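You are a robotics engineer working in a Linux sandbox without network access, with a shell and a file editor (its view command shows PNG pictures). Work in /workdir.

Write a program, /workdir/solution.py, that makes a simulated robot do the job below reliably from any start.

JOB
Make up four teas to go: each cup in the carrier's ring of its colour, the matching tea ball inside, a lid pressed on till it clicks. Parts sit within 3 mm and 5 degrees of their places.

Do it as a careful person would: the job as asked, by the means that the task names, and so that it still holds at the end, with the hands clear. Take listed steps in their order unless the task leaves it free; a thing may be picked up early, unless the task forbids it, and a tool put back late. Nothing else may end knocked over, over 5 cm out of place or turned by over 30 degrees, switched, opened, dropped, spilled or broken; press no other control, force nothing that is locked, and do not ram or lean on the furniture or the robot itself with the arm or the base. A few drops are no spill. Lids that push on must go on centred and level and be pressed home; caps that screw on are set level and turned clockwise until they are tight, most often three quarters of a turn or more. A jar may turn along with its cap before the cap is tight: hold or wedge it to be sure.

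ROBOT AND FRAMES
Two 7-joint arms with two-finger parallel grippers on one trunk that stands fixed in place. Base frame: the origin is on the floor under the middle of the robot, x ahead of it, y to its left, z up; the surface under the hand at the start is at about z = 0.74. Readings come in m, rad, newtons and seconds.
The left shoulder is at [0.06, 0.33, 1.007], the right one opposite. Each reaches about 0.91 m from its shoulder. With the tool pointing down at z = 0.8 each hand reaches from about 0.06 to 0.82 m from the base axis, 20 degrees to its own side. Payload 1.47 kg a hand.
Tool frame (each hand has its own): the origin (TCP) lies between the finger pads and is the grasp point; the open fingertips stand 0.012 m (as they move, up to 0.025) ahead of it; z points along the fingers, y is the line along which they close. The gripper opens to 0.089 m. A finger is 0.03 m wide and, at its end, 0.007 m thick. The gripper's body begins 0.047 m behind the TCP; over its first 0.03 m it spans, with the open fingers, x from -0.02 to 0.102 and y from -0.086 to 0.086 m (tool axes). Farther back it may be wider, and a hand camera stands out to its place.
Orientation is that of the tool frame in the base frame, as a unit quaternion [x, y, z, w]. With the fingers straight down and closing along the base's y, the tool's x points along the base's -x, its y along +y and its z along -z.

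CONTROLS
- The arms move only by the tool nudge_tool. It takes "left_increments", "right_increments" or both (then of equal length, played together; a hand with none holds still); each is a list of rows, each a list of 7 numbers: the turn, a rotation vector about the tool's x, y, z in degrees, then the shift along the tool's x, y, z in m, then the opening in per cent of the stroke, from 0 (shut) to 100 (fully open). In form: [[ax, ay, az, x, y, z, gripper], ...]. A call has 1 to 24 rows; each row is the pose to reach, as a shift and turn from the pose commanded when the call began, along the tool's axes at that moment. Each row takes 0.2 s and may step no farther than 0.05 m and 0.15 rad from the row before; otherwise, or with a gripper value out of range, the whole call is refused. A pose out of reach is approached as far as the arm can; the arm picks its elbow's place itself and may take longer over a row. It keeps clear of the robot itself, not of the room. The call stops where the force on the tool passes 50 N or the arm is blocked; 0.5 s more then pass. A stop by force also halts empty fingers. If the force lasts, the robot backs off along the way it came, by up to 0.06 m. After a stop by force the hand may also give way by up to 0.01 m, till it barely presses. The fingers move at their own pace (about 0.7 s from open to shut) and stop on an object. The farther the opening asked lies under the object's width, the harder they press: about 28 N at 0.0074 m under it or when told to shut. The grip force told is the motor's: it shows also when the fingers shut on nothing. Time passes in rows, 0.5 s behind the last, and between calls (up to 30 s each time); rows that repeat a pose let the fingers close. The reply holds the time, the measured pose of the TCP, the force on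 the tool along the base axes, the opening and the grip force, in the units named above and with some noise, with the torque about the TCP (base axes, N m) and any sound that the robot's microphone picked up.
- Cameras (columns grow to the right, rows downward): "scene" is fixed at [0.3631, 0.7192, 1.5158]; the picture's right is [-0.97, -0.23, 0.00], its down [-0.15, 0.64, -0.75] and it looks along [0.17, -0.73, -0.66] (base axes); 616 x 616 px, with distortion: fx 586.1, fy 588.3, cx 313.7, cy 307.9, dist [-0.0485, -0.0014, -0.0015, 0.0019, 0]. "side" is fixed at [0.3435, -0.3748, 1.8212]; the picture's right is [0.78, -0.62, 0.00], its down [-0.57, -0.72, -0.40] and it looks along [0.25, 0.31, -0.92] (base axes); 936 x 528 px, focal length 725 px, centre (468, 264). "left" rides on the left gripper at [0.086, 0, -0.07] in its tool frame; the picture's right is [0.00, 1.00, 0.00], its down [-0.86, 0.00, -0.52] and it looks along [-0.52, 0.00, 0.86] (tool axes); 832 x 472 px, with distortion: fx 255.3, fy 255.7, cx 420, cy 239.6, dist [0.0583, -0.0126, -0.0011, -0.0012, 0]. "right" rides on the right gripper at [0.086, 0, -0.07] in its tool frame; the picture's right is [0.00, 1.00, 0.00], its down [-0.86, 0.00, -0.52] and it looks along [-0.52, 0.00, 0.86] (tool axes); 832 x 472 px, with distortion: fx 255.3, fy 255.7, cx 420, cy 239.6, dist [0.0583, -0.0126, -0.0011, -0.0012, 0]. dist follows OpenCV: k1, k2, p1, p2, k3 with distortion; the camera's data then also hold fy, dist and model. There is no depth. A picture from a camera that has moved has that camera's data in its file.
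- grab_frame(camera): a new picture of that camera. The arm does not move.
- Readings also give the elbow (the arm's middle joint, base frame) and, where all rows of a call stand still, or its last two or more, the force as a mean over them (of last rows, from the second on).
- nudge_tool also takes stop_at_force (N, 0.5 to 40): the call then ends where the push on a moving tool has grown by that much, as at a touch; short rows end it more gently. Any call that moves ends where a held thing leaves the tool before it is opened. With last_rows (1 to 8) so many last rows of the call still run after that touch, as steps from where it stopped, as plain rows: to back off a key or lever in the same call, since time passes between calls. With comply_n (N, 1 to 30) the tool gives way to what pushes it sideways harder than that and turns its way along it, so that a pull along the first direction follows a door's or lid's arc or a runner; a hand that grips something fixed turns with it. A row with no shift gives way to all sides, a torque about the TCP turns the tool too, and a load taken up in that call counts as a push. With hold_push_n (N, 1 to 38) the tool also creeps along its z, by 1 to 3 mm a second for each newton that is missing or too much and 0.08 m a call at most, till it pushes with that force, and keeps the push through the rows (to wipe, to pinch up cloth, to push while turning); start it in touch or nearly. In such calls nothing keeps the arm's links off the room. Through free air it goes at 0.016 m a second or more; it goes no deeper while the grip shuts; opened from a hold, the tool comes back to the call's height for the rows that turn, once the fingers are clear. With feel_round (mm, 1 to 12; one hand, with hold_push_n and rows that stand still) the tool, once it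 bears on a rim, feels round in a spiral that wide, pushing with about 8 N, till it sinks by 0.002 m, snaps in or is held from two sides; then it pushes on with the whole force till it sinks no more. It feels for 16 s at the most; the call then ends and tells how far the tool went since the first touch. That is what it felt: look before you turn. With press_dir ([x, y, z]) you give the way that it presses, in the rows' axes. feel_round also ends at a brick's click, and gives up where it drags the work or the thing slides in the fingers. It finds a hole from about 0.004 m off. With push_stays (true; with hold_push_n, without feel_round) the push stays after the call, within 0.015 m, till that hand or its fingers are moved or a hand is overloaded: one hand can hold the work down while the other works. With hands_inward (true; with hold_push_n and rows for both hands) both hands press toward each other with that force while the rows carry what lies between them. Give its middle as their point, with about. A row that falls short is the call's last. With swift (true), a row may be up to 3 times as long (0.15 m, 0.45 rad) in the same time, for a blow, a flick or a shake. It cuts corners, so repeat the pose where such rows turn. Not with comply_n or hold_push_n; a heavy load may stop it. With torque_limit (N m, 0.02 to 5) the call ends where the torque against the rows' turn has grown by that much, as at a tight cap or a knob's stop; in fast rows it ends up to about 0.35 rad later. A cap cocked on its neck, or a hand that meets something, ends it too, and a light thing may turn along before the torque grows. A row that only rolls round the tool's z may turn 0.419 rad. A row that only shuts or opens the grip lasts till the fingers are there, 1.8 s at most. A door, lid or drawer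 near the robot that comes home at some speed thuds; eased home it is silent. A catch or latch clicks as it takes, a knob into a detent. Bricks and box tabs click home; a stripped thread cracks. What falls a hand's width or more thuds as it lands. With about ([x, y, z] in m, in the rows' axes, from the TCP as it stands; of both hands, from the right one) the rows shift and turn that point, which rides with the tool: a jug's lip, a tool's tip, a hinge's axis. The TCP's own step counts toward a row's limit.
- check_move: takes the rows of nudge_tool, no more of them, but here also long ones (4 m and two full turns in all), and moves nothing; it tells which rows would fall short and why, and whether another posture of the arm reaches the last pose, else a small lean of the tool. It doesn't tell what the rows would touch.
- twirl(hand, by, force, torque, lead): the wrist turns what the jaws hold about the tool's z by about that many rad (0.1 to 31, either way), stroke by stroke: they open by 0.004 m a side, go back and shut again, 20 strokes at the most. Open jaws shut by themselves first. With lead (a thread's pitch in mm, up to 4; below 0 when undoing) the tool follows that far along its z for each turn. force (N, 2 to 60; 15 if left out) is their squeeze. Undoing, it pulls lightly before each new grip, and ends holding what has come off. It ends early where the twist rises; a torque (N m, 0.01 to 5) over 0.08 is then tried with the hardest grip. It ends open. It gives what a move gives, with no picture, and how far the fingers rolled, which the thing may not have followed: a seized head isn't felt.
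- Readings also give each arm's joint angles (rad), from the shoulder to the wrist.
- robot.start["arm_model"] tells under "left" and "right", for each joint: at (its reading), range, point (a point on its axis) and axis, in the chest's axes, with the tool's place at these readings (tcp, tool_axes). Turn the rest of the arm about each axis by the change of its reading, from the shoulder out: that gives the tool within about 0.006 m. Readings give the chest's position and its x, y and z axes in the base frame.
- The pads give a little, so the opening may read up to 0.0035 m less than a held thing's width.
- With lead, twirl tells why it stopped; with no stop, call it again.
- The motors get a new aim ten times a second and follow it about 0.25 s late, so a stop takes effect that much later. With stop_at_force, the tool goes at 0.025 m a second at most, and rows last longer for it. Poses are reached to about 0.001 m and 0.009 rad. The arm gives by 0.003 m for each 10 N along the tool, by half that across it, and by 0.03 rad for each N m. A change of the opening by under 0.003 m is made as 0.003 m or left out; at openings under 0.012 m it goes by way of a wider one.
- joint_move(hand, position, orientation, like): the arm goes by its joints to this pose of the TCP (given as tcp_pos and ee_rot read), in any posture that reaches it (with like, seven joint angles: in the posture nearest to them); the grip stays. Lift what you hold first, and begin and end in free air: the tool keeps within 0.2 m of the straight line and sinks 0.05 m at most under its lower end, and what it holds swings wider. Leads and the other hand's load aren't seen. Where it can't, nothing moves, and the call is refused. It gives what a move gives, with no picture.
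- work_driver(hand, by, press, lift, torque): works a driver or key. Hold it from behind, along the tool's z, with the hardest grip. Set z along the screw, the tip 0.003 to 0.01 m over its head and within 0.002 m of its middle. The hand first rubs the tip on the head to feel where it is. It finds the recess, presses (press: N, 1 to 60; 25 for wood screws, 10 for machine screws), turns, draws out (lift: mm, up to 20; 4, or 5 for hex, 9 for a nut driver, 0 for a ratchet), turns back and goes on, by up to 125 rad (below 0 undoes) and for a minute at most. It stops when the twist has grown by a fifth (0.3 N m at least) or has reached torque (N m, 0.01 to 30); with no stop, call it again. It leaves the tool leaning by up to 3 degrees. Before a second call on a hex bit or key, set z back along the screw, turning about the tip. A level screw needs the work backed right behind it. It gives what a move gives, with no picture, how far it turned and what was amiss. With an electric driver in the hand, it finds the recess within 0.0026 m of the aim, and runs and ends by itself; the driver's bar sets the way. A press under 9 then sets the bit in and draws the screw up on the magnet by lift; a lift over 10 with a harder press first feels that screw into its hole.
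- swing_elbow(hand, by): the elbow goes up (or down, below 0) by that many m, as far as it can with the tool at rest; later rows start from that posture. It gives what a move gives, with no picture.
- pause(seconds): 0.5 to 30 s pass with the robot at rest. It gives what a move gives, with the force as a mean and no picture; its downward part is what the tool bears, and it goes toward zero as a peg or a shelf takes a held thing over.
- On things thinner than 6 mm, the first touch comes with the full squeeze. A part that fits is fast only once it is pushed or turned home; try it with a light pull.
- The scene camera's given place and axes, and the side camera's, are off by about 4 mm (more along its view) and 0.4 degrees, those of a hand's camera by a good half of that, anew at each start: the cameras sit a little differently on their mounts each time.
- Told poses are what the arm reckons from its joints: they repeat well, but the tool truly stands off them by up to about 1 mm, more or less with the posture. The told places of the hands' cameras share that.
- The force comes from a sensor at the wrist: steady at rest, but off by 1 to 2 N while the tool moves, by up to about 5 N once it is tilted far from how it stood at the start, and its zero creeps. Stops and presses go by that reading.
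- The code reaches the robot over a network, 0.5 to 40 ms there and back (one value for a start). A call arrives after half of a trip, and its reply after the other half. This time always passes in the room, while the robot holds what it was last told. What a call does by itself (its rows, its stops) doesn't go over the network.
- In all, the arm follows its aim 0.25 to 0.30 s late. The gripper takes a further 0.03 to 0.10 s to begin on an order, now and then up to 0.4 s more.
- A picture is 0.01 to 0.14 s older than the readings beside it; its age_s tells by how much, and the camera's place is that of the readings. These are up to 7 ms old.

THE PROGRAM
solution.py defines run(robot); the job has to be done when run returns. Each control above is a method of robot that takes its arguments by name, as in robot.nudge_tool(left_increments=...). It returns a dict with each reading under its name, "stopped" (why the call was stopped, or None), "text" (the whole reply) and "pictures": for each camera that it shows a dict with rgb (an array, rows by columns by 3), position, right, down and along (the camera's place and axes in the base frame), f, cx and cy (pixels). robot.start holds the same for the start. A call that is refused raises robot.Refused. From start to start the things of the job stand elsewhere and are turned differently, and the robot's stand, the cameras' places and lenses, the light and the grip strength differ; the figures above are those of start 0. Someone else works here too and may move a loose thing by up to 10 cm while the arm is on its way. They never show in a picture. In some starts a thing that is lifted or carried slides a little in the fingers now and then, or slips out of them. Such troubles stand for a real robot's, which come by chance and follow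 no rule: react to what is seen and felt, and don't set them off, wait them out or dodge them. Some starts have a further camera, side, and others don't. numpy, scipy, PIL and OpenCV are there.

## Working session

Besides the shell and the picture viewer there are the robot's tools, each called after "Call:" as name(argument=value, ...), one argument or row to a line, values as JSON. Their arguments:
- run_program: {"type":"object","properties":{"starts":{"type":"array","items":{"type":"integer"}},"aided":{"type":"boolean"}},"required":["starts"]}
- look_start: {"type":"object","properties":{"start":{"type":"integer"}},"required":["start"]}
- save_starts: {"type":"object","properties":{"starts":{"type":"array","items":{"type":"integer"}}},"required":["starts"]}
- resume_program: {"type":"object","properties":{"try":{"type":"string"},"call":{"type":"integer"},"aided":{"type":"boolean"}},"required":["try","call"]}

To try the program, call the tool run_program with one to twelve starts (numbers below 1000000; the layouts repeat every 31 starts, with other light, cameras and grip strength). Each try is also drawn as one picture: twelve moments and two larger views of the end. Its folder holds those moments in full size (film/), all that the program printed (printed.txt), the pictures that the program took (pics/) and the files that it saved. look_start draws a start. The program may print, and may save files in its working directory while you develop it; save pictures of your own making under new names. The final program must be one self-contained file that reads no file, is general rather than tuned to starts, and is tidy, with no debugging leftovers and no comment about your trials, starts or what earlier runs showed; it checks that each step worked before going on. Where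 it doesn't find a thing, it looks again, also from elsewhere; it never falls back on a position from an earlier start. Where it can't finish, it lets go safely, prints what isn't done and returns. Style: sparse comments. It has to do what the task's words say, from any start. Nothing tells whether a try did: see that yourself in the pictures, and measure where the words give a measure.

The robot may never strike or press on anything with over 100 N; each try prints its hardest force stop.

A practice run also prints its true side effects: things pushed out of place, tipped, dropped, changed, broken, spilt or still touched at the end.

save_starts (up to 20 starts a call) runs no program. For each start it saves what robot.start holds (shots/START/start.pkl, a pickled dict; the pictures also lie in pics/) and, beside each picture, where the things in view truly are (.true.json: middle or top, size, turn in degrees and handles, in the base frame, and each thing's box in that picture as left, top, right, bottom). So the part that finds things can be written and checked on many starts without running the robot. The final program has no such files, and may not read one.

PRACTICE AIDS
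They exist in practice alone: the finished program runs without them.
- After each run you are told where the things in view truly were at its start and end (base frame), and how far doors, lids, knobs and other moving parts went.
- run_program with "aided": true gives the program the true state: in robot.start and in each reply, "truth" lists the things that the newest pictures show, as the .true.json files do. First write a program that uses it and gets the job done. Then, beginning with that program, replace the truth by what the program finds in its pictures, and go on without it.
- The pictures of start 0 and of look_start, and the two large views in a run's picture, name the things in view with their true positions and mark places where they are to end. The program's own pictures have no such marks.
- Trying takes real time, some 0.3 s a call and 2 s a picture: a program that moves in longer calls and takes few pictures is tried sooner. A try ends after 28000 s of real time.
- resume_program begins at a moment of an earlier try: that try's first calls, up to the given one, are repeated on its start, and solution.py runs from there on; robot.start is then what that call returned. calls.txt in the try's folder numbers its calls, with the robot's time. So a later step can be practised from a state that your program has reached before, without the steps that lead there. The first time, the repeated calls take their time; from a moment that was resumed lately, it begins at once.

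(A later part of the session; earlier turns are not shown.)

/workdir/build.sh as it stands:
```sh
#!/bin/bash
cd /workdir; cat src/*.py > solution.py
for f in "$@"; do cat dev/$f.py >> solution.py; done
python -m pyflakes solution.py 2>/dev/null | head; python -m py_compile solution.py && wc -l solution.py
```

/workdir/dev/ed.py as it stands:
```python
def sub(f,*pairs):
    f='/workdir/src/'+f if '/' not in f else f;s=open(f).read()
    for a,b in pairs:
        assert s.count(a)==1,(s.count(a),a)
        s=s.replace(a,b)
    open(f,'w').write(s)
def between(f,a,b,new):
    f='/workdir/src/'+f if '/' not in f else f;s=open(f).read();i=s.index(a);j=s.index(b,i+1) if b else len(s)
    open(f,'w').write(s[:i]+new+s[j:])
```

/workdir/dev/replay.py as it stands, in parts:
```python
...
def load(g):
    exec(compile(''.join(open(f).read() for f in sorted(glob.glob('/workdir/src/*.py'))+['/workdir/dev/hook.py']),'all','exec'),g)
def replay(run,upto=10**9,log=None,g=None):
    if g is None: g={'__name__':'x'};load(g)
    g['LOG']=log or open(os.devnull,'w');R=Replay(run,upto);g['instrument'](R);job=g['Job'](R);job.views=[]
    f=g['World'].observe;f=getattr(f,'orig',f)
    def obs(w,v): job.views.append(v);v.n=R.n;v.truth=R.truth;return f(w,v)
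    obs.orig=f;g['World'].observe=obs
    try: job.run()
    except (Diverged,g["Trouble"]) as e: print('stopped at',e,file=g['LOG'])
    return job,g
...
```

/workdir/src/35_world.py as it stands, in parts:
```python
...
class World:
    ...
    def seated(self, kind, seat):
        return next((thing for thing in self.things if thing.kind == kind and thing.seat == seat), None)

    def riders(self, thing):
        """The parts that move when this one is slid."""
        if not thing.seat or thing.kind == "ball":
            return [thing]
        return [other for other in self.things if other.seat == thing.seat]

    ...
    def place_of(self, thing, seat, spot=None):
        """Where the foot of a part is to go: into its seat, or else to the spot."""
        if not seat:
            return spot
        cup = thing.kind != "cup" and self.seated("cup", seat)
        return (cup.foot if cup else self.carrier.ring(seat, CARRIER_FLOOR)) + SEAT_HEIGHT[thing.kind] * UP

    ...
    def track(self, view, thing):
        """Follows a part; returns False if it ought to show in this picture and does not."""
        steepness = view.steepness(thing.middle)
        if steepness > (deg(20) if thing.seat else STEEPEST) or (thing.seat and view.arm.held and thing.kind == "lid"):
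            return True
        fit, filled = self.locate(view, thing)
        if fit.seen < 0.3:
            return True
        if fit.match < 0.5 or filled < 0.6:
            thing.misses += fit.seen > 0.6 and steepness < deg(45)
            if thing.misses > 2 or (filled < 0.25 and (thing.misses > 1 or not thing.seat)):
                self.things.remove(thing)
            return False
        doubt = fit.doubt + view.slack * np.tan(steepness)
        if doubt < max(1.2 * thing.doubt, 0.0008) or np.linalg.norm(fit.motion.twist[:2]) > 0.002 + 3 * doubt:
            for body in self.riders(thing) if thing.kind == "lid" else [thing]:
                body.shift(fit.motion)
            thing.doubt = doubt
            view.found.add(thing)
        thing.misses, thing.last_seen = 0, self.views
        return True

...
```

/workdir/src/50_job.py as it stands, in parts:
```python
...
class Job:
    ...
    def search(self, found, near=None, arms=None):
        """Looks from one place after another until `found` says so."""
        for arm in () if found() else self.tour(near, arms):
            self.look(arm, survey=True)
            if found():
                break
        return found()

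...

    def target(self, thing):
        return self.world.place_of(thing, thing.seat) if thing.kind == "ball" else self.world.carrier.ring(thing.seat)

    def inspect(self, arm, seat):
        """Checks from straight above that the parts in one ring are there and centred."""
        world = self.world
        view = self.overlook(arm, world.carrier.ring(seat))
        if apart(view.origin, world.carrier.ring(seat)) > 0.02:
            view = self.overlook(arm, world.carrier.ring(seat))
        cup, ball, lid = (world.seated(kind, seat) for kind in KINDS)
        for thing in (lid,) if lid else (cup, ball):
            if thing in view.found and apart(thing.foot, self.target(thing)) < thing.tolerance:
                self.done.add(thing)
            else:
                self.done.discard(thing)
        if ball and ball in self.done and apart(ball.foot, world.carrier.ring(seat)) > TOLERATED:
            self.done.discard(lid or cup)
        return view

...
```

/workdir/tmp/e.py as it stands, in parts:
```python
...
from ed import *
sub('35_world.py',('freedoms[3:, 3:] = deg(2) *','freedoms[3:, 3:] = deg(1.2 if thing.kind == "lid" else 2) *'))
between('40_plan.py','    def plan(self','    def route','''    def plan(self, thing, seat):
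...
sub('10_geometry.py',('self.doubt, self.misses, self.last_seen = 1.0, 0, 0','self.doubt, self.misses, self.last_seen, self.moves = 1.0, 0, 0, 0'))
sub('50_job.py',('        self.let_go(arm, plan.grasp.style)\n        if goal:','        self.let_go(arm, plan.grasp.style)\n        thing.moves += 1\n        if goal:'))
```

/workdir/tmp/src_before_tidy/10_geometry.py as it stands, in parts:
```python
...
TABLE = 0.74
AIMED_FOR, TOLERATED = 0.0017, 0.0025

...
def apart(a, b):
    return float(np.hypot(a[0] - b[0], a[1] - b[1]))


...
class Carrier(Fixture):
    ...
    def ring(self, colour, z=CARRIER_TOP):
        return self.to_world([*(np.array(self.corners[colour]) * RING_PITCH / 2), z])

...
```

```bash
cd /workdir && python dev/stats.py runs/032_* runs/033_* runs/034_* runs/035_* && cat > dev/margin.py <<'EOF'
"""per tea: measured offsets from the ring after the ball and at the end"""
import sys,re,numpy as np
rows=[]
for d in sys.argv[1:]:
    T={}
    for l in open(d+'/log.txt'):
        if l.startswith(('FETCH','RECENTRE')): kind,col=l.split()[1:3];t=T.setdefault(col,{});mode=l[0]
        m=re.search(r'plan .* (left|right) (\w+) tilt (\d+)',l)
        if m: t[kind+'_arm']=(m[1],int(m[3]))
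        if ' inspect ' in l:
            o={k:np.array([float(a),float(b)]) for k,a,b in re.findall(r'(\w+) off\[(\S+) (\S+?)\]',l)}
            if kind=='cup' and 'cup' in o: t['cup0']=o['cup']
            if kind=='ball' and 'ball' in o and 'cup' in o: t['cup1']=o['cup'];t['ball1']=o['ball']
            if kind=='lid' and 'lid' in o: t.setdefault('lid0',o['lid']);t['lid1']=o['lid']
    for c,t in T.items():
        if all(k in t for k in('cup0','cup1','ball1','lid0','lid1')): rows.append((d,c,t))
def show(n,f,sel=lambda c,t:True):
    x=np.array([f(t) for d,c,t in rows if sel(c,t)]);r=np.hypot(*x.T)
    print(f'{n:28s} n={len(x)} mean {x.mean(0).round(2)} sd {x.std(0).round(2)} p90 {np.percentile(r,90):.1f} max {r.max():.1f}')
for name,sel in (('all',lambda c,t:True),('far',lambda c,t:c in('red','yellow')),('near',lambda c,t:c in('green','blue'))):
    print(name)
    show('cup set',lambda t:t['cup0'],sel);show('cup after ball - set',lambda t:t['cup1']-t['cup0'],sel)
    show('ball - cup',lambda t:t['ball1']-t['cup1'],sel);show('ball',lambda t:t['ball1'],sel)
    show('lid first - cup',lambda t:t['lid0']-t['cup1'],sel);show('lid end',lambda t:t['lid1'],sel)
    show('lid end - first',lambda t:t['lid1']-t['lid0'],sel)
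    show('ball end',lambda t:t['ball1']+t['lid1']-t['cup1'],sel)
for d,c,t in rows:
    e=t['ball1']+t['lid1']-t['cup1']
    if np.hypot(*e)>2.3: print(d,c,e.round(1),{k:(v.tolist() if hasattr(v,'tolist') else v) for k,v in t.items()})
EOF
python dev/margin.py runs/032_* runs/033_* runs/034_* runs/035_*
```

```text
cup 192 mean [0.11 0.04] sd [0.66 0.61] >1.7: 9 max 2.2
ball 192 mean [ 0.28 -0.22] sd [0.59 0.55] >1.7: 4 max 2.8
lid 192 mean [ 0.31 -0.44] sd [0.83 0.71] >1.7: 25 max 2.2
all
cup set                      n=192 mean [ 0.1  -0.02] sd [0.63 0.55] p90 1.3 max 1.7
cup after ball - set         n=192 mean [ 0.06 -0.1 ] sd [0.33 0.44] p90 0.6 max 3.3
ball - cup                   n=192 mean [ 0.31 -0.04] sd [0.51 0.57] p90 1.3 max 1.6
ball                         n=192 mean [ 0.47 -0.15] sd [0.85 0.88] p90 2.0 max 2.7
lid first - cup              n=192 mean [ 0.14 -0.06] sd [0.63 0.71] p90 1.5 max 3.0
lid end                      n=192 mean [ 0.23 -0.07] sd [0.71 0.68] p90 1.5 max 1.7
lid end - first              n=192 mean [-0.08  0.09] sd [0.53 0.62] p90 1.7 max 2.9
ball end                     n=192 mean [ 0.54 -0.12] sd [0.88 0.93] p90 2.1 max 2.5
far
cup set                      n=96 mean [-0.01  0.05] sd [0.64 0.56] p90 1.3 max 1.7
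cup after ball - set         n=96 mean [ 0.06 -0.1 ] sd [0.33 0.39] p90 0.7 max 2.7
ball - cup                   n=96 mean [0.22 0.01] sd [0.52 0.5 ] p90 1.2 max 1.6
ball                         n=96 mean [ 0.28 -0.04] sd [0.88 0.9 ] p90 1.9 max 2.4
lid first - cup              n=96 mean [-0.01 -0.04] sd [0.65 0.56] p90 1.2 max 2.4
lid end                      n=96 mean [ 0.08 -0.06] sd [0.68 0.7 ] p90 1.4 max 1.7
lid end - first              n=96 mean [0.04 0.03] sd [0.49 0.47] p90 0.3 max 2.7
ball end                     n=96 mean [ 0.3  -0.05] sd [0.87 0.94] p90 1.8 max 2.4
near
cup set                      n=96 mean [ 0.21 -0.08] sd [0.6  0.53] p90 1.2 max 1.6
cup after ball - set         n=96 mean [ 0.06 -0.09] sd [0.33 0.48] p90 0.6 max 3.3
ball - cup                   n=96 mean [ 0.39 -0.1 ] sd [0.5  0.62] p90 1.3 max 1.6
ball                         n=96 mean [ 0.66 -0.26] sd [0.78 0.84] p90 2.0 max 2.7
lid first - cup              n=96 mean [ 0.3  -0.08] sd [0.57 0.83] p90 1.5 max 3.0
lid end                      n=96 mean [ 0.39 -0.08] sd [0.7  0.67] p90 1.5 max 1.7
lid end - first              n=96 mean [-0.19  0.16] sd [0.54 0.73] p90 2.0 max 2.9
ball end                     n=96 mean [ 0.77 -0.18] sd [0.82 0.91] p90 2.1 max 2.5
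runs/032_start221 red [-1.4 -1.9] {'cup_arm': ('left', 0), 'cup0': [-1.6, 0.0], 'ball_arm': ('left', 0), 'cup1': [-1.3, -1.0], 'ball1': [-1.7, -1.6], 'lid_arm': ('left', 0), 'lid0': [-1.0, -1.3], 'lid1': [-1.0, -1.3]}
runs/033_start224 red [ 2.1 -1.1] {'cup_arm': ('left', 0), 'cup0': [1.3, -0.8], 'ball_arm': ('left', 0), 'cup1': [1.4, -0.8], 'ball1': [2.1, -1.1], 'lid_arm': ('left', 0), 'lid0': [1.4, -0.8], 'lid1': [1.4, -0.8]}
runs/033_start233 blue [ 2.3 -0.8] {'cup_arm': ('left', 0), 'cup0': [0.9, -0.6], 'ball_arm': ('right', 0), 'cup1': [0.8, -0.5], 'ball1': [1.8, -0.6], 'lid_arm': ('left', 0), 'lid0': [1.3, -0.7], 'lid1': [1.3, -0.7]}
runs/034_start235 green [ 2.3 -0.7] {'cup_arm': ('right', 0), 'cup0': [1.1, 0.2], 'ball_arm': ('left', 0), 'cup1': [1.1, 0.2], 'ball1': [1.9, 0.0], 'lid_arm': ('left', 0), 'lid0': [1.5, -0.5], 'lid1': [1.5, -0.5]}
runs/035_start260 blue [ 0.8 -2.3] {'cup_arm': ('left', 0), 'cup0': [0.9, -0.5], 'ball_arm': ('right', 0), 'cup1': [0.9, -0.3], 'ball1': [0.9, -1.5], 'lid_arm': ('right', 0), 'lid0': [1.5, 1.0], 'lid1': [0.8, -1.1]}
runs/035_start262 blue [ 2.3 -0.9] {'cup_arm': ('left', 0), 'cup0': [0.3, -0.0], 'ball_arm': ('right', 0), 'cup1': [0.4, 0.2], 'ball1': [1.4, -0.1], 'lid_arm': ('left', 0), 'lid0': [1.4, -0.7], 'lid1': [1.3, -0.6]}
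runs/035_start265 red [ 1.3 -1.9] {'cup_arm': ('right', 8), 'cup0': [-0.3, -0.1], 'ball_arm': ('right', 0), 'cup1': [-0.1, -1.4], 'ball1': [1.0, -1.7], 'lid_arm': ('left', 0), 'lid0': [0.3, -1.6], 'lid1': [0.2, -1.6]}
```

```bash
cd /workdir && cat > dev/resid.py <<'EOF'
import sys,re,numpy as np
R={}
for d in sys.argv[1:]:
    cur=None
    for l in open(d+'/log.txt'):
        if l.startswith('FETCH'): cur=None
        if l.startswith('RECENTRE'): kind,col=l.split()[1:3];cur=dict(d=d[-7:],col=col,pre=None,post=None,plan=None,tr=[]);R.setdefault(kind,[]).append(cur)
        if cur is None: continue
        m=re.search(r'plan .* (left|right) (\w+) tilt (\d+)',l)
        if m: cur['plan']=(m[1],int(m[3]))
        if 'TROUBLE' in l: cur['tr'].append(l.strip())
        m=re.search(kind+r' off\[(\S+) (\S+?)\]',l)
        if ' inspect ' in l and m: cur['post' if cur['plan'] else 'pre']=np.array([float(m[1]),float(m[2])])
for k,x in R.items():
    x=[r for r in x if r['plan']]
    print(k,len(x),'troubles',sum(bool(r['tr']) for r in x))
    for r in x: print('  ',r['d'],r['col'],r['plan'],r['pre'],r['post'],r['tr'] or '')
    p=np.array([r['post'] for r in x if r['post'] is not None]);print('  mean',p.mean(0).round(2),'sd',p.std(0).round(2))
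EOF
python dev/resid.py runs/032_* runs/033_* runs/034_* runs/035_*
```

```text
cup 17 troubles 0
   tart201 blue ('right', 0) [1.4 1.2] [-0.  -0.1] 
   tart202 yellow ('right', 0) [0.5 2.1] [-1.1  0.2] 
   tart203 red ('right', 0) [ 1.  -1.7] [ 0.2 -0. ] 
   tart217 red ('right', 8) [ 0.6 -1.9] [ 0.4 -0.1] 
   tart217 red ('right', 8) [ 0.2 -2.3] [-0.7  1.4] 
   tart219 green ('left', 0) [ 0.2 -1.9] [0.7 1.4] 
   tart222 green ('left', 0) [ 0.7 -1.7] [0.6 0.5] 
   tart223 red ('left', 8) [-1.3 -1.5] [0.4 1. ] 
   tart106 green ('left', 0) [ 0.  -1.5] [1.5 0.4] 
   tart227 yellow ('left', 0) [1.  1.5] [-0.9 -1.2] 
   tart227 red ('left', 0) [ 0.1 -1.9] [1.5 0.4] 
   tart236 yellow ('right', 0) [-2.1  0.6] [-0.1  0.4] 
   tart236 blue ('right', 0) [ 1.8 -0.5] [0.  0.4] 
   tart248 blue ('right', 0) [1.1 0.7] [-0.8  1.5] 
   tart248 blue ('right', 0) [-0.7  1.4] [ 0.7 -0. ] 
   tart265 green ('right', 0) [ 1.2 -1.6] [-0.6  0.8] 
   tart280 blue ('right', 0) [ 2.1 -0.1] [ 0.3 -0.5] 
  mean [0.12 0.38] sd [0.75 0.68]
lid 28 troubles 0
   tart201 green ('right', 0) [ 0.7 -2.1] [-1.1  0.2] 
   tart202 yellow ('right', 5) [-2.  -0.3] [-0.   0.4] 
   tart202 green ('left', 0) [-0.8  1.6] [0.4 0. ] 
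   tart205 blue ('right', 0) [1.5 0.9] [0.4 1. ] 
   tart218 green ('left', 0) [ 1.7 -0.1] [-0.7  0. ] 
   tart220 blue ('right', 0) [-0.1  1.8] [-0.   0.1] 
   tart106 blue ('left', 0) [ 1.3 -1.6] [-0.2 -0.4] 
   tart225 green ('left', 0) [ 0.5 -1.3] [0.2 0.2] 
   tart227 green ('left', 0) [-0.4 -1.6] [0.5 1.1] 
   tart229 yellow ('right', 0) [0.1 2. ] [ 0.4 -0.8] 
   tart229 blue ('right', 0) [1.6 0.8] [-0.3 -0.2] 
   tart233 red ('left', 5) [-1.8 -0.2] [0.4 0.9] 
   tart234 red ('right', 0) [-2.  -0.3] [0.1 0.2] 
   tart234 blue ('right', 0) [ 0.6 -1.2] [0.6 0.3] 
   tart235 red ('left', 0) [ 1.2 -1.3] [-0.  -0.2] 
   tart236 green ('left', 0) [ 1.1 -1.5] [ 0.1 -0.4] 
   tart248 blue ('right', 0) [1.6 0.7] [0.3 0.7] 
   tart249 red ('left', 5) [-1.6 -0.7] [ 0.6 -0.2] 
   tart250 blue ('left', 0) [ 1.4 -1.5] [0.5 0.3] 
   tart250 red ('left', 0) [ 1.4 -1.1] [-0.1 -1.3] 
   tart251 blue ('right', 0) [1.7 0.6] [0.7 0.1] 
   tart254 green ('left', 0) [-0.4 -2.1] [-0.4  0.8] 
   tart256 yellow ('right', 0) [0.3 1.8] [-0.  -0.7] 
   tart257 green ('left', 0) [ 0.8 -1.3] [ 0.2 -0.6] 
   tart260 blue ('right', 0) [1.5 0.9] [ 0.8 -1.1] 
   tart262 green ('left', 0) [ 0.6 -1.6] [-0.7  0.5] 
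   tart263 green ('right', 0) [ 1.7 -0.1] [-0.5 -0.2] 
   tart265 blue ('right', 0) [ 0.8 -1.7] [-0.5  0.3] 
  mean [0.06 0.04] sd [0.47 0.59]
ball 5 troubles 0
   tart202 yellow ('right', 0) [-2.9  0.7] [-2.1 -0.3] 
   tart204 green ('right', 0) [-0.9 -2.4] [-0.  -0.8] 
   tart217 red ('right', 4) [-0.4 -0.4] [-0.2  1.7] 
   tart249 red ('left', 0) [-3.3 -2.6] [-1.1 -1. ] 
   tart255 green ('left', 0) [ 1.1 -0.7] [-0.4 -1.8] 
  mean [-0.76 -0.44] sd [0.77 1.17]
```

```bash
cd /workdir && python - <<'EOF'
import sys;sys.path.insert(0,'dev')
from ed import *
sub('50_job.py',
('''    def target(self, thing):
        return self.world.place_of(thing, thing.seat) if thing.kind == "ball" else self.world.carrier.ring(thing.seat)
''','''    def target(self, thing):
        return thing.foot - self.world.offsets(thing, self.done).mean(0)
'''),
('''            if thing in view.found and apart(thing.foot, self.target(thing)) < thing.tolerance:
                self.done.add(thing)
            else:
                self.done.discard(thing)
        if ball and ball in self.done and apart(ball.foot, world.carrier.ring(seat)) > TOLERATED:
            self.done.discard(lid or cup)
''','''            if thing in view.found and np.linalg.norm(self.offsets(thing), axis=1).max() < thing.tolerance:
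                self.done.add(thing)
            else:
                self.done.discard(thing)
'''),
('''    def target(self, thing):
        return thing.foot - self.world.offsets(thing, self.done).mean(0)
''','''    def offsets(self, thing):
        """How far a seated part is off its place; a lid also answers for the ball under it."""
        ball = self.world.seated("ball", thing.seat)
        place = self.world.place_of(thing, thing.seat) if thing is ball else self.world.carrier.ring(thing.seat)
        parts = [thing, ball] if thing.kind == "lid" and ball in self.done else [thing]
        return np.array([part.foot - place for part in parts]) * [1, 1, 0]

    def target(self, thing):
        return thing.foot - self.offsets(thing).mean(0)
'''))
EOF
grep -n "target" src/*.py; sed -n '/def recentre/,/def is_done/p' src/50_job.py; ./build.sh
```

```text
src/40_plan.py:257:    def nudging(self, thing, target, arms):
src/40_plan.py:265:                options, offset = [], (thing.foot - target) * [1, 1, 0]
src/40_plan.py:266:                for yaw in arm.outward(target) + deg(np.arange(-90, 91, 15)) if grasp.style == "knob" else ():
src/50_job.py:326:        _, arm, grasp, *_ = self.planner.nudging(thing, self.target(thing), self.arms)
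src/50_job.py:331:            plan = self.planner.nudging(thing, self.target(thing), [arm])
src/50_job.py:337:                error = (self.target(thing) - arm.carried().foot) * [1, 1, 0]
src/50_job.py:353:    def target(self, thing):
    def recentre(self, kind, seat):
        """Slides a seated part into the middle."""
        thing = self.world.seated("lid", seat) or self.world.seated(kind, seat)
        _, arm, grasp, *_ = self.planner.nudging(thing, self.target(thing), self.arms)
        if thing.kind == "ball" and headroom(grasp.tilt):
            thing.tolerance = TOLERATED
        self.call_up(arm)
        if thing in self.inspect(arm, seat).found and thing not in self.done:
            plan = self.planner.nudging(thing, self.target(thing), [arm])
            thing.tolerance = TOLERATED
            self.attempts[kind, seat] += 1
            self.approach(plan, thing)
            self.take(plan, thing)
            for _ in range(3):
                error = (self.target(thing) - arm.carried().foot) * [1, 1, 0]
                if np.linalg.norm(error) > 0.0004:
                    arm.move(arm.pose.moved(error), rest=1, stop_at_force=4)
            shift = (arm.carried().foot - thing.foot) * [1, 1, 0]
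            for rider in self.world.riders(thing):
                rider.foot = rider.foot + shift
            self.let_go(arm)
            self.inspect(arm, seat)

    def offsets(self, thing):
        """How far a seated part is off its place; a lid also answers for the ball under it."""
        ball = self.world.seated("ball", thing.seat)
        place = self.world.place_of(thing, thing.seat) if thing is ball else self.world.carrier.ring(thing.seat)
        parts = [thing, ball] if thing.kind == "lid" and ball in self.done else [thing]
        return np.array([part.foot - place for part in parts]) * [1, 1, 0]

    def target(self, thing):
        return thing.foot - self.offsets(thing).mean(0)

    def inspect(self, arm, seat):
        """Checks from straight above that the parts in one ring are there and centred."""
        world = self.world
        view = self.overlook(arm, world.carrier.ring(seat))
        if apart(view.origin, world.carrier.ring(seat)) > 0.02:
            view = self.overlook(arm, world.carrier.ring(seat))
        cup, ball, lid = (world.seated(kind, seat) for kind in KINDS)
        for thing in (lid,) if lid else (cup, ball):
            if thing in view.found and np.linalg.norm(self.offsets(thing), axis=1).max() < thing.tolerance:
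                self.done.add(thing)
            else:
                self.done.discard(thing)
        return view

    def is_done(self, kind, seat):
1775 solution.py
```

```bash
cd /workdir && cat > tmp/drift.py <<'EOF'
import sys;sys.path.insert(0,'/workdir/dev')
from replay import *
out=[]
for run in sys.argv[1:]:
    g={'__name__':'x'};load(g);J=g['Job'];rec={}
    oi=J.inspect;op=J.press
    def insp(j,a,s,oi=oi):
        v=oi(j,a,s);w=j.world;b,c,l=w.seated('ball',s),w.seated('cup',s),w.seated('lid',s)
        if b and not l: rec[s]=(b.foot-c.foot)[:2]
        if b and l and s in rec: out.append((b.foot-l.foot)[:2]-rec.pop(s))
        return v
    J.inspect=insp
    g['AIMED_FOR']=0.0017
    replay(run,g=g)
x=np.array(out)*1000;print(len(x),x.mean(0).round(2),x.std(0).round(2),np.hypot(*x.T).round(1))
EOF
python tmp/drift.py runs/035_start25[78] runs/035_start26[0-7] 2>&1 | tail -5 & 
sleep 8; python - <<'EOF'
print('started')
EOF
wait
```

```text
started
blue lid: the left arm was stopped: the arm fell short
yellow cup: the yellow cup slipped out
green lid: the left arm was stopped: the arm fell short
33 [0.02 0.02] [0.07 0.06] [0.  0.2 0.  0.1 0.2 0.1 0.1 0.  0.  0.  0.1 0.  0.  0.1 0.  0.  0.  0.1
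 0.1 0.  0.  0.3 0.1 0.  0.  0.2 0.  0.1 0.  0.  0.1 0.1 0. ]
```

```bash
cd /workdir && python - <<'EOF'
import sys;sys.path.insert(0,'dev')
from ed import *
sub('35_world.py',('''            for body in self.riders(thing) if thing.kind == "lid" else [thing]:
''','''            for body in set(self.riders(thing)) - view.found:
'''))
EOF
python tmp/drift.py runs/035_start25[78] runs/035_start26[0-3] 2>&1 | tail -3; ./build.sh hook
```

```text
blue lid: the right arm was stopped: the arm fell short
21 [0.01 0.02] [0.06 0.05] [0.  0.2 0.  0.1 0.2 0.1 0.1 0.  0.  0.  0.1 0.  0.  0.1 0.  0.  0.  0.1
 0.1 0.  0. ]
1858 solution.py
```

Call:
run_program(
  starts=[51,52,53,54,55,56,57,58,59,60,61,85],
)

```text
start 51: the program ran to its end; ended at 457 s after 316 calls; force stops 0; side effects: none; picture: runs/037_start51/film.png
truly, at the start (base frame, m): red cup middle [0.451, -0.15, 0.776], turned 25.0 degrees; red tea ball middle [0.642, 0.273, 0.754], turned 26.0 degrees; yellow cup middle [0.456, -0.004, 0.776], turned -143.0 degrees; yellow tea ball middle [0.762, -0.1, 0.754], turned -80.0 degrees; green cup middle [0.604, -0.389, 0.776], turned 171.0 degrees; green tea ball middle [0.618, 0.516, 0.754], turned -46.0 degrees; blue cup middle [0.405, 0.308, 0.776], turned -158.0 degrees; blue tea ball middle [0.773, -0.162, 0.754], turned 174.0 degrees; cup lid middle [0.459, 0.104, 0.751], turned 3.0 degrees; cup lid middle [0.508, -0.276, 0.751], turned -65.0 degrees; cup lid middle [0.738, 0.356, 0.751], turned -41.0 degrees; cup lid middle [0.761, -0.248, 0.751], turned 40.0 degrees; cup carrier middle [0.655, 0.05, 0.758], turned -90.0 degrees
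truly, at the end (base frame, m): red cup middle [0.703, 0.099, 0.78], turned 26.0 degrees; red tea ball middle [0.703, 0.098, 0.763], turned 25.0 degrees; yellow cup middle [0.703, 0.003, 0.78], turned -144.0 degrees; yellow tea ball middle [0.704, 0.003, 0.763], turned -68.0 degrees; green cup middle [0.607, 0.099, 0.78], turned -173.0 degrees; green tea ball middle [0.607, 0.099, 0.763], turned -56.0 degrees; blue cup middle [0.608, 0.004, 0.78], turned -152.0 degrees; blue tea ball middle [0.607, 0.003, 0.763], turned 179.0 degrees; cup lid middle [0.703, 0.099, 0.821], turned 13.0 degrees; cup lid middle [0.608, 0.004, 0.821], turned -56.0 degrees; cup lid middle [0.607, 0.099, 0.821], turned -51.0 degrees; cup lid middle [0.703, 0.003, 0.821], turned 46.0 degrees

start 52: the program ran to its end; ended at 407 s after 273 calls; force stops 0; side effects: none; picture: runs/037_start52/film.png
truly, at the start (base frame, m): red cup middle [0.399, -0.501, 0.776], turned 12.0 degrees; red tea ball middle [0.519, 0.264, 0.754], turned 140.0 degrees; yellow cup middle [0.463, 0.344, 0.776], turned -85.0 degrees; yellow tea ball middle [0.462, -0.208, 0.754], turned 12.0 degrees; green cup middle [0.574, -0.289, 0.776], turned 159.0 degrees; green tea ball middle [0.567, 0.15, 0.754], turned -136.0 degrees; blue cup middle [0.417, 0.108, 0.776], turned -107.0 degrees; blue tea ball middle [0.793, -0.189, 0.754], turned -159.0 degrees; cup lid middle [0.602, 0.343, 0.751], turned 157.0 degrees; cup lid middle [0.456, -0.291, 0.751], turned 140.0 degrees; cup lid middle [0.717, 0.098, 0.751], turned 175.0 degrees; cup lid middle [0.76, -0.301, 0.751], turned 9.0 degrees; cup carrier middle [0.605, -0.05, 0.758], turned -90.0 degrees
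truly, at the end (base frame, m): red cup middle [0.653, 0.0, 0.78], turned 38.0 degrees; red tea ball middle [0.652, -0.001, 0.763], turned 135.0 degrees; yellow cup middle [0.653, -0.096, 0.78], turned -123.0 degrees; yellow tea ball middle [0.653, -0.096, 0.763], turned 17.0 degrees; green cup middle [0.557, -0.001, 0.78], turned 173.0 degrees; green tea ball middle [0.558, -0.002, 0.763], turned -135.0 degrees; blue cup middle [0.557, -0.097, 0.78], turned -117.0 degrees; blue tea ball middle [0.557, -0.097, 0.763], turned -164.0 degrees; cup lid middle [0.557, -0.097, 0.821], turned 145.0 degrees; cup lid middle [0.557, -0.001, 0.821], turned 153.0 degrees; cup lid middle [0.653, 0.0, 0.821], turned 167.0 degrees; cup lid middle [0.653, -0.096, 0.821], turned 14.0 degrees

start 53: the program ran to its end; ended at 412 s after 284 calls; force stops 0; side effects: none; picture: runs/037_start53/film.png
truly, at the start (base frame, m): red cup middle [0.495, -0.453, 0.776], turned 138.0 degrees; red tea ball middle [0.604, 0.275, 0.754], turned 35.0 degrees; yellow cup middle [0.688, 0.203, 0.776], turned -141.0 degrees; yellow tea ball middle [0.5, -0.114, 0.754], turned -175.0 degrees; green cup middle [0.4, -0.246, 0.776], turned 111.0 degrees; green tea ball middle [0.53, 0.257, 0.754], turned -63.0 degrees; blue cup middle [0.478, -0.03, 0.776], turned 3.0 degrees; blue tea ball middle [0.501, -0.251, 0.754], turned -141.0 degrees; cup lid middle [0.468, 0.104, 0.751], turned 61.0 degrees; cup lid middle [0.645, -0.404, 0.751], turned 37.0 degrees; cup lid middle [0.618, 0.375, 0.751], turned 85.0 degrees; cup lid middle [0.628, -0.213, 0.751], turned -122.0 degrees; cup carrier middle [0.655, 0.0, 0.758], turned -90.0 degrees
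truly, at the end (base frame, m): red cup middle [0.702, 0.049, 0.78], turned 160.0 degrees; red tea ball middle [0.702, 0.048, 0.763], turned 32.0 degrees; yellow cup middle [0.703, -0.047, 0.78], turned -166.0 degrees; yellow tea ball middle [0.702, -0.048, 0.763], turned -178.0 degrees; green cup middle [0.608, 0.049, 0.78], turned 116.0 degrees; green tea ball middle [0.608, 0.049, 0.763], turned -68.0 degrees; blue cup middle [0.608, -0.046, 0.78], turned 9.0 degrees; blue tea ball middle [0.608, -0.046, 0.763], turned -140.0 degrees; cup lid middle [0.702, 0.049, 0.821], turned 66.0 degrees; cup lid middle [0.608, -0.046, 0.821], turned 42.0 degrees; cup lid middle [0.608, 0.049, 0.821], turned 83.0 degrees; cup lid middle [0.703, -0.047, 0.821], turned -126.0 degrees

start 54: the program ran to its end; ended at 459 s after 313 calls; force stops 0; side effects: none; picture: runs/037_start54/film.png
truly, at the start (base frame, m): red cup middle [0.712, -0.159, 0.776], turned -66.0 degrees; red tea ball middle [0.546, 0.209, 0.754], turned 6.0 degrees; yellow cup middle [0.637, 0.232, 0.776], turned -171.0 degrees; yellow tea ball middle [0.608, -0.132, 0.754], turned -49.0 degrees; green cup middle [0.856, -0.104, 0.776], turned 129.0 degrees; green tea ball middle [0.73, 0.282, 0.754], turned -56.0 degrees; blue cup middle [0.5, 0.071, 0.776], turned -163.0 degrees; blue tea ball middle [0.687, -0.255, 0.754], turned 101.0 degrees; cup lid middle [0.592, 0.457, 0.751], turned -73.0 degrees; cup lid middle [0.502, -0.129, 0.751], turned 150.0 degrees; cup lid middle [0.82, 0.209, 0.751], turned 179.0 degrees; cup lid middle [0.895, -0.297, 0.751], turned 27.0 degrees; cup carrier middle [0.705, 0.05, 0.758], turned -90.0 degrees
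truly, at the end (base frame, m): red cup middle [0.752, 0.1, 0.78], turned -49.0 degrees; red tea ball middle [0.753, 0.099, 0.763], turned 2.0 degrees; yellow cup middle [0.753, 0.003, 0.78], turned 167.0 degrees; yellow tea ball middle [0.753, 0.002, 0.763], turned -49.0 degrees; green cup middle [0.657, 0.097, 0.78], turned 132.0 degrees; green tea ball middle [0.656, 0.097, 0.763], turned -59.0 degrees; blue cup middle [0.657, 0.003, 0.78], turned -176.0 degrees; blue tea ball middle [0.658, 0.003, 0.763], turned 108.0 degrees; cup lid middle [0.657, 0.097, 0.821], turned -77.0 degrees; cup lid middle [0.753, 0.003, 0.821], turned 151.0 degrees; cup lid middle [0.752, 0.1, 0.821], turned 176.0 degrees; cup lid middle [0.657, 0.003, 0.821], turned 40.0 degrees

start 55: the program ran to its end; ended at 426 s after 304 calls; force stops 0; side effects: none; picture: runs/037_start55/film.png
truly, at the start (base frame, m): red cup middle [0.477, -0.174, 0.776], turned 86.0 degrees; red tea ball middle [0.454, 0.397, 0.754], turned -157.0 degrees; yellow cup middle [0.477, -0.015, 0.776], turned 146.0 degrees; yellow tea ball middle [0.677, -0.275, 0.754], turned -45.0 degrees; green cup middle [0.649, -0.113, 0.776], turned -130.0 degrees; green tea ball middle [0.675, 0.344, 0.754], turned -83.0 degrees; blue cup middle [0.622, 0.225, 0.776], turned 117.0 degrees; blue tea ball middle [0.585, -0.19, 0.754], turned -152.0 degrees; cup lid middle [0.416, 0.178, 0.751], turned 24.0 degrees; cup lid middle [0.59, -0.271, 0.751], turned -33.0 degrees; cup lid middle [0.767, 0.234, 0.751], turned -78.0 degrees; cup lid middle [0.793, -0.259, 0.751], turned -11.0 degrees; cup carrier middle [0.655, 0.05, 0.758], turned -90.0 degrees
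truly, at the end (base frame, m): red cup middle [0.703, 0.097, 0.78], turned 87.0 degrees; red tea ball middle [0.704, 0.098, 0.763], turned -156.0 degrees; yellow cup middle [0.703, 0.002, 0.78], turned 143.0 degrees; yellow tea ball middle [0.704, 0.003, 0.763], turned -39.0 degrees; green cup middle [0.607, 0.099, 0.78], turned -128.0 degrees; green tea ball middle [0.608, 0.098, 0.763], turned -91.0 degrees; blue cup middle [0.607, 0.003, 0.78], turned 95.0 degrees; blue tea ball middle [0.607, 0.002, 0.763], turned -150.0 degrees; cup lid middle [0.607, 0.099, 0.821], turned 24.0 degrees; cup lid middle [0.607, 0.003, 0.821], turned -23.0 degrees; cup lid middle [0.703, 0.097, 0.821], turned -75.0 degrees; cup lid middle [0.703, 0.002, 0.821], turned -3.0 degrees

start 56: the program ran to its end; ended at 462 s after 317 calls; force stops 0; side effects: none; picture: runs/037_start56/film.png
truly, at the start (base frame, m): red cup middle [0.428, -0.077, 0.776], turned 12.0 degrees; red tea ball middle [0.681, 0.296, 0.754], turned 178.0 degrees; yellow cup middle [0.695, 0.207, 0.776], turned -101.0 degrees; yellow tea ball middle [0.758, -0.074, 0.754], turned 81.0 degrees; green cup middle [0.522, -0.405, 0.776], turned 149.0 degrees; green tea ball middle [0.753, 0.33, 0.754], turned -137.0 degrees; blue cup middle [0.597, 0.183, 0.776], turned -107.0 degrees; blue tea ball middle [0.522, -0.227, 0.754], turned -76.0 degrees; cup lid middle [0.451, 0.176, 0.751], turned 146.0 degrees; cup lid middle [0.765, -0.307, 0.751], turned 164.0 degrees; cup lid middle [0.413, 0.043, 0.751], turned -94.0 degrees; cup lid middle [0.659, -0.247, 0.751], turned -2.0 degrees; cup carrier middle [0.605, 0.0, 0.758], turned -90.0 degrees
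truly, at the end (base frame, m): red cup middle [0.654, 0.048, 0.78], turned 25.0 degrees; red tea ball middle [0.654, 0.048, 0.763], turned 171.0 degrees; yellow cup middle [0.654, -0.048, 0.78], turned -121.0 degrees; yellow tea ball middle [0.654, -0.047, 0.763], turned 90.0 degrees; green cup middle [0.556, 0.048, 0.78], turned 165.0 degrees; green tea ball middle [0.557, 0.048, 0.763], turned -137.0 degrees; blue cup middle [0.558, -0.048, 0.78], turned -129.0 degrees; blue tea ball middle [0.558, -0.048, 0.763], turned -73.0 degrees; cup lid middle [0.654, 0.048, 0.821], turned 142.0 degrees; cup lid middle [0.558, -0.048, 0.821], turned 177.0 degrees; cup lid middle [0.556, 0.048, 0.821], turned -84.0 degrees; cup lid middle [0.654, -0.048, 0.821], turned 1.0 degrees

start 57: the program ran to its end; ended at 451 s after 314 calls; force stops 0; side effects: none; picture: runs/037_start57/film.png
truly, at the start (base frame, m): red cup middle [0.583, -0.082, 0.776], turned -172.0 degrees; red tea ball middle [0.528, 0.4, 0.754], turned -161.0 degrees; yellow cup middle [0.712, 0.389, 0.776], turned 28.0 degrees; yellow tea ball middle [0.66, -0.182, 0.754], turned 139.0 degrees; green cup middle [0.504, 0.332, 0.776], turned 84.0 degrees; green tea ball middle [0.439, 0.395, 0.754], turned 3.0 degrees; blue cup middle [0.492, 0.192, 0.776], turned 36.0 degrees; blue tea ball middle [0.66, -0.294, 0.754], turned -162.0 degrees; cup lid middle [0.753, 0.55, 0.751], turned -70.0 degrees; cup lid middle [0.423, 0.012, 0.751], turned -151.0 degrees; cup lid middle [0.887, 0.447, 0.751], turned 13.0 degrees; cup lid middle [0.733, -0.212, 0.751], turned 5.0 degrees
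truly, at the end (base frame, m): red cup middle [0.703, 0.198, 0.78], turned -161.0 degrees; red tea ball middle [0.703, 0.198, 0.763], turned -165.0 degrees; yellow cup middle [0.703, 0.102, 0.78], turned 18.0 degrees; yellow tea ball middle [0.703, 0.102, 0.763], turned 151.0 degrees; green cup middle [0.607, 0.198, 0.78], turned 85.0 degrees; green tea ball middle [0.607, 0.198, 0.763], turned -6.0 degrees; blue cup middle [0.606, 0.102, 0.78], turned 21.0 degrees; blue tea ball middle [0.607, 0.102, 0.763], turned -150.0 degrees; cup lid middle [0.607, 0.198, 0.821], turned -71.0 degrees; cup lid middle [0.703, 0.102, 0.821], turned -144.0 degrees; cup lid middle [0.703, 0.198, 0.821], turned 2.0 degrees; cup lid middle [0.606, 0.102, 0.821], turned 14.0 degrees; cup carrier middle [0.655, 0.15, 0.758], turned -90.0 degrees

start 58: the program ran to its end; ended at 413 s after 301 calls; force stops 0; side effects: none; picture: runs/037_start58/film.png
truly, at the start (base frame, m): red cup middle [0.631, -0.264, 0.776], turned -36.0 degrees; red tea ball middle [0.586, 0.268, 0.754], turned 98.0 degrees; yellow cup middle [0.881, 0.284, 0.776], turned -25.0 degrees; yellow tea ball middle [0.714, -0.26, 0.754], turned 131.0 degrees; green cup middle [0.514, 0.083, 0.776], turned -169.0 degrees; green tea ball middle [0.637, 0.255, 0.754], turned -52.0 degrees; blue cup middle [0.748, 0.232, 0.776], turned 154.0 degrees; blue tea ball middle [0.516, -0.273, 0.754], turned 102.0 degrees; cup lid middle [0.724, 0.373, 0.751], turned 93.0 degrees; cup lid middle [0.651, -0.138, 0.751], turned -121.0 degrees; cup lid middle [0.9, 0.416, 0.751], turned 171.0 degrees; cup lid middle [0.765, -0.152, 0.751], turned -89.0 degrees; cup carrier middle [0.705,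 0.05, 0.758], turned -90.0 degrees
truly, at the end (base frame, m): red cup middle [0.752, 0.098, 0.78], turned -10.0 degrees; red tea ball middle [0.752, 0.098, 0.763], turned 90.0 degrees; yellow cup middle [0.753, 0.002, 0.78], turned -29.0 degrees; yellow tea ball middle [0.754, 0.002, 0.763], turned 139.0 degrees; green cup middle [0.657, 0.098, 0.78], turned -162.0 degrees; green tea ball middle [0.657, 0.098, 0.763], turned -51.0 degrees; blue cup middle [0.657, 0.002, 0.78], turned 117.0 degrees; blue tea ball middle [0.657, 0.003, 0.763], turned 108.0 degrees; cup lid middle [0.657, 0.098, 0.821], turned 83.0 degrees; cup lid middle [0.753, 0.002, 0.821], turned -120.0 degrees; cup lid middle [0.657, 0.002, 0.821], turned 157.0 degrees; cup lid middle [0.752, 0.098, 0.821], turned -77.0 degrees

start 59: the program ran to its end; ended at 440 s after 312 calls; force stops 0; side effects: none; picture: runs/037_start59/film.png
truly, at the start (base frame, m): red cup middle [0.595, 0.274, 0.776], turned -158.0 degrees; red tea ball middle [0.708, 0.369, 0.754], turned -67.0 degrees; yellow cup middle [0.353, 0.306, 0.776], turned 158.0 degrees; yellow tea ball middle [0.621, -0.142, 0.754], turned -144.0 degrees; green cup middle [0.545, -0.098, 0.776], turned -97.0 degrees; green tea ball middle [0.765, 0.247, 0.754], turned 34.0 degrees; blue cup middle [0.703, 0.481, 0.776], turned -14.0 degrees; blue tea ball middle [0.492, -0.188, 0.754], turned -163.0 degrees; cup lid middle [0.391, 0.405, 0.751], turned 8.0 degrees; cup lid middle [0.424, 0.024, 0.751], turned -174.0 degrees; cup lid middle [0.692, 0.274, 0.751], turned 95.0 degrees; cup lid middle [0.837, -0.193, 0.751], turned 47.0 degrees; cup carrier middle [0.605, 0.1, 0.758], turned -90.0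 degrees
truly, at the end (base frame, m): red cup middle [0.653, 0.148, 0.78], turned -156.0 degrees; red tea ball middle [0.653, 0.148, 0.763], turned -73.0 degrees; yellow cup middle [0.653, 0.052, 0.78], turned 122.0 degrees; yellow tea ball middle [0.653, 0.051, 0.763], turned -143.0 degrees; green cup middle [0.557, 0.148, 0.78], turned -93.0 degrees; green tea ball middle [0.557, 0.148, 0.763], turned 35.0 degrees; blue cup middle [0.556, 0.052, 0.78], turned -27.0 degrees; blue tea ball middle [0.558, 0.053, 0.763], turned -159.0 degrees; cup lid middle [0.557, 0.148, 0.821], turned 4.0 degrees; cup lid middle [0.653, 0.052, 0.821], turned -174.0 degrees; cup lid middle [0.653, 0.148, 0.821], turned 97.0 degrees; cup lid middle [0.556, 0.052, 0.821], turned 51.0 degrees

start 60: the program ran to its end; ended at 470 s after 322 calls; force stops 0; side effects: none; picture: runs/037_start60/film.png
truly, at the start (base frame, m): red cup middle [0.376, -0.087, 0.776], turned -129.0 degrees; red tea ball middle [0.567, 0.175, 0.754], turned 59.0 degrees; yellow cup middle [0.425, 0.21, 0.776], turned -171.0 degrees; yellow tea ball middle [0.55, -0.298, 0.754], turned 86.0 degrees; green cup middle [0.588, -0.226, 0.776], turned 13.0 degrees; green tea ball middle [0.388, 0.093, 0.754], turned -44.0 degrees; blue cup middle [0.578, 0.439, 0.776], turned -29.0 degrees; blue tea ball middle [0.493, -0.134, 0.754], turned 168.0 degrees; cup lid middle [0.756, 0.361, 0.751], turned 104.0 degrees; cup lid middle [0.703, -0.385, 0.751], turned 54.0 degrees; cup lid middle [0.715, 0.198, 0.751], turned 19.0 degrees; cup lid middle [0.57, -0.417, 0.751], turned 95.0 degrees; cup carrier middle [0.605, 0.0, 0.758], turned -90.0 degrees
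truly, at the end (base frame, m): red cup middle [0.653, 0.049, 0.78], turned -125.0 degrees; red tea ball middle [0.654, 0.049, 0.763], turned 49.0 degrees; yellow cup middle [0.652, -0.047, 0.78], turned -172.0 degrees; green cup middle [0.558, 0.049, 0.78], turned 24.0 degrees; green tea ball middle [0.558, 0.048, 0.763], turned -38.0 degrees; blue cup middle [0.557, -0.047, 0.78], turned -77.0 degrees; blue tea ball middle [0.558, -0.047, 0.763], turned 174.0 degrees; cup lid middle [0.558, 0.049, 0.821], turned 102.0 degrees; cup lid middle [0.652, -0.047, 0.821], turned 58.0 degrees; cup lid middle [0.653, 0.049, 0.821], turned 20.0 degrees; cup lid middle [0.557, -0.047, 0.821], turned 104.0 degrees

start 61: the program ran to its end; ended at 436 s after 302 calls; force stops 0; side effects: none; picture: runs/037_start61/film.png
truly, at the start (base frame, m): red cup middle [0.325, -0.285, 0.776], turned 133.0 degrees; red tea ball middle [0.482, 0.442, 0.754], turned -86.0 degrees; yellow cup middle [0.377, 0.045, 0.776], turned 177.0 degrees; yellow tea ball middle [0.556, -0.35, 0.754], turned -168.0 degrees; green cup middle [0.677, -0.218, 0.776], turned 33.0 degrees; green tea ball middle [0.695, 0.204, 0.754], turned -150.0 degrees; blue cup middle [0.448, 0.167, 0.776], turned 75.0 degrees; blue tea ball middle [0.559, -0.235, 0.754], turned 70.0 degrees; cup lid middle [0.544, 0.363, 0.751], turned -80.0 degrees; cup lid middle [0.456, -0.18, 0.751], turned -64.0 degrees; cup lid middle [0.674, 0.391, 0.751], turned -83.0 degrees; cup lid middle [0.822, -0.287, 0.751], turned 52.0 degrees; cup carrier middle [0.605, 0.0, 0.758], turned -90.0 degrees
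truly, at the end (base frame, m): red cup middle [0.653, 0.049, 0.78], turned 141.0 degrees; red tea ball middle [0.654, 0.049, 0.763], turned -97.0 degrees; yellow cup middle [0.653, -0.047, 0.78], turned 167.0 degrees; yellow tea ball middle [0.654, -0.047, 0.763], turned -156.0 degrees; green cup middle [0.556, 0.048, 0.78], turned 33.0 degrees; green tea ball middle [0.558, 0.049, 0.763], turned -153.0 degrees; blue cup middle [0.557, -0.048, 0.78], turned 61.0 degrees; blue tea ball middle [0.557, -0.046, 0.763], turned 75.0 degrees; cup lid middle [0.556, 0.048, 0.821], turned -83.0 degrees; cup lid middle [0.653, 0.049, 0.821], turned -51.0 degrees; cup lid middle [0.557, -0.048, 0.821], turned -96.0 degrees; cup lid middle [0.653, -0.047, 0.821], turned 55.0 degrees

start 85: the program ran to its end; ended at 487 s after 342 calls; force stops 0; side effects: none; picture: runs/037_start85/film.png
truly, at the start (base frame, m): red cup middle [0.712, -0.159, 0.776], turned -66.0 degrees; red tea ball middle [0.546, 0.209, 0.754], turned 6.0 degrees; yellow cup middle [0.637, 0.232, 0.776], turned -171.0 degrees; yellow tea ball middle [0.608, -0.132, 0.754], turned -49.0 degrees; green cup middle [0.856, -0.104, 0.776], turned 129.0 degrees; green tea ball middle [0.73, 0.282, 0.754], turned -56.0 degrees; blue cup middle [0.5, 0.071, 0.776], turned -163.0 degrees; blue tea ball middle [0.687, -0.255, 0.754], turned 101.0 degrees; cup lid middle [0.592, 0.457, 0.751], turned -73.0 degrees; cup lid middle [0.502, -0.129, 0.751], turned 150.0 degrees; cup lid middle [0.82, 0.209, 0.751], turned 179.0 degrees; cup lid middle [0.895, -0.297, 0.751], turned 27.0 degrees; cup carrier middle [0.705, 0.05, 0.758], turned -90.0 degrees
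truly, at the end (base frame, m): red cup middle [0.753, 0.099, 0.78], turned -53.0 degrees; red tea ball middle [0.753, 0.099, 0.763], turned -2.0 degrees; yellow cup middle [0.756, 0.004, 0.78], turned 166.0 degrees; yellow tea ball middle [0.754, 0.005, 0.763], turned -45.0 degrees; green cup middle [0.658, 0.099, 0.78], turned 131.0 degrees; green tea ball middle [0.659, 0.1, 0.763], turned -57.0 degrees; blue cup middle [0.658, 0.004, 0.78], turned -175.0 degrees; blue tea ball middle [0.658, 0.004, 0.763], turned 109.0 degrees; cup lid middle [0.658, 0.099, 0.821], turned -77.0 degrees; cup lid middle [0.756, 0.004, 0.821], turned 151.0 degrees; cup lid middle [0.753, 0.099, 0.821], turned 176.0 degrees; cup lid middle [0.658, 0.004, 0.821], turned 40.0 degrees
```

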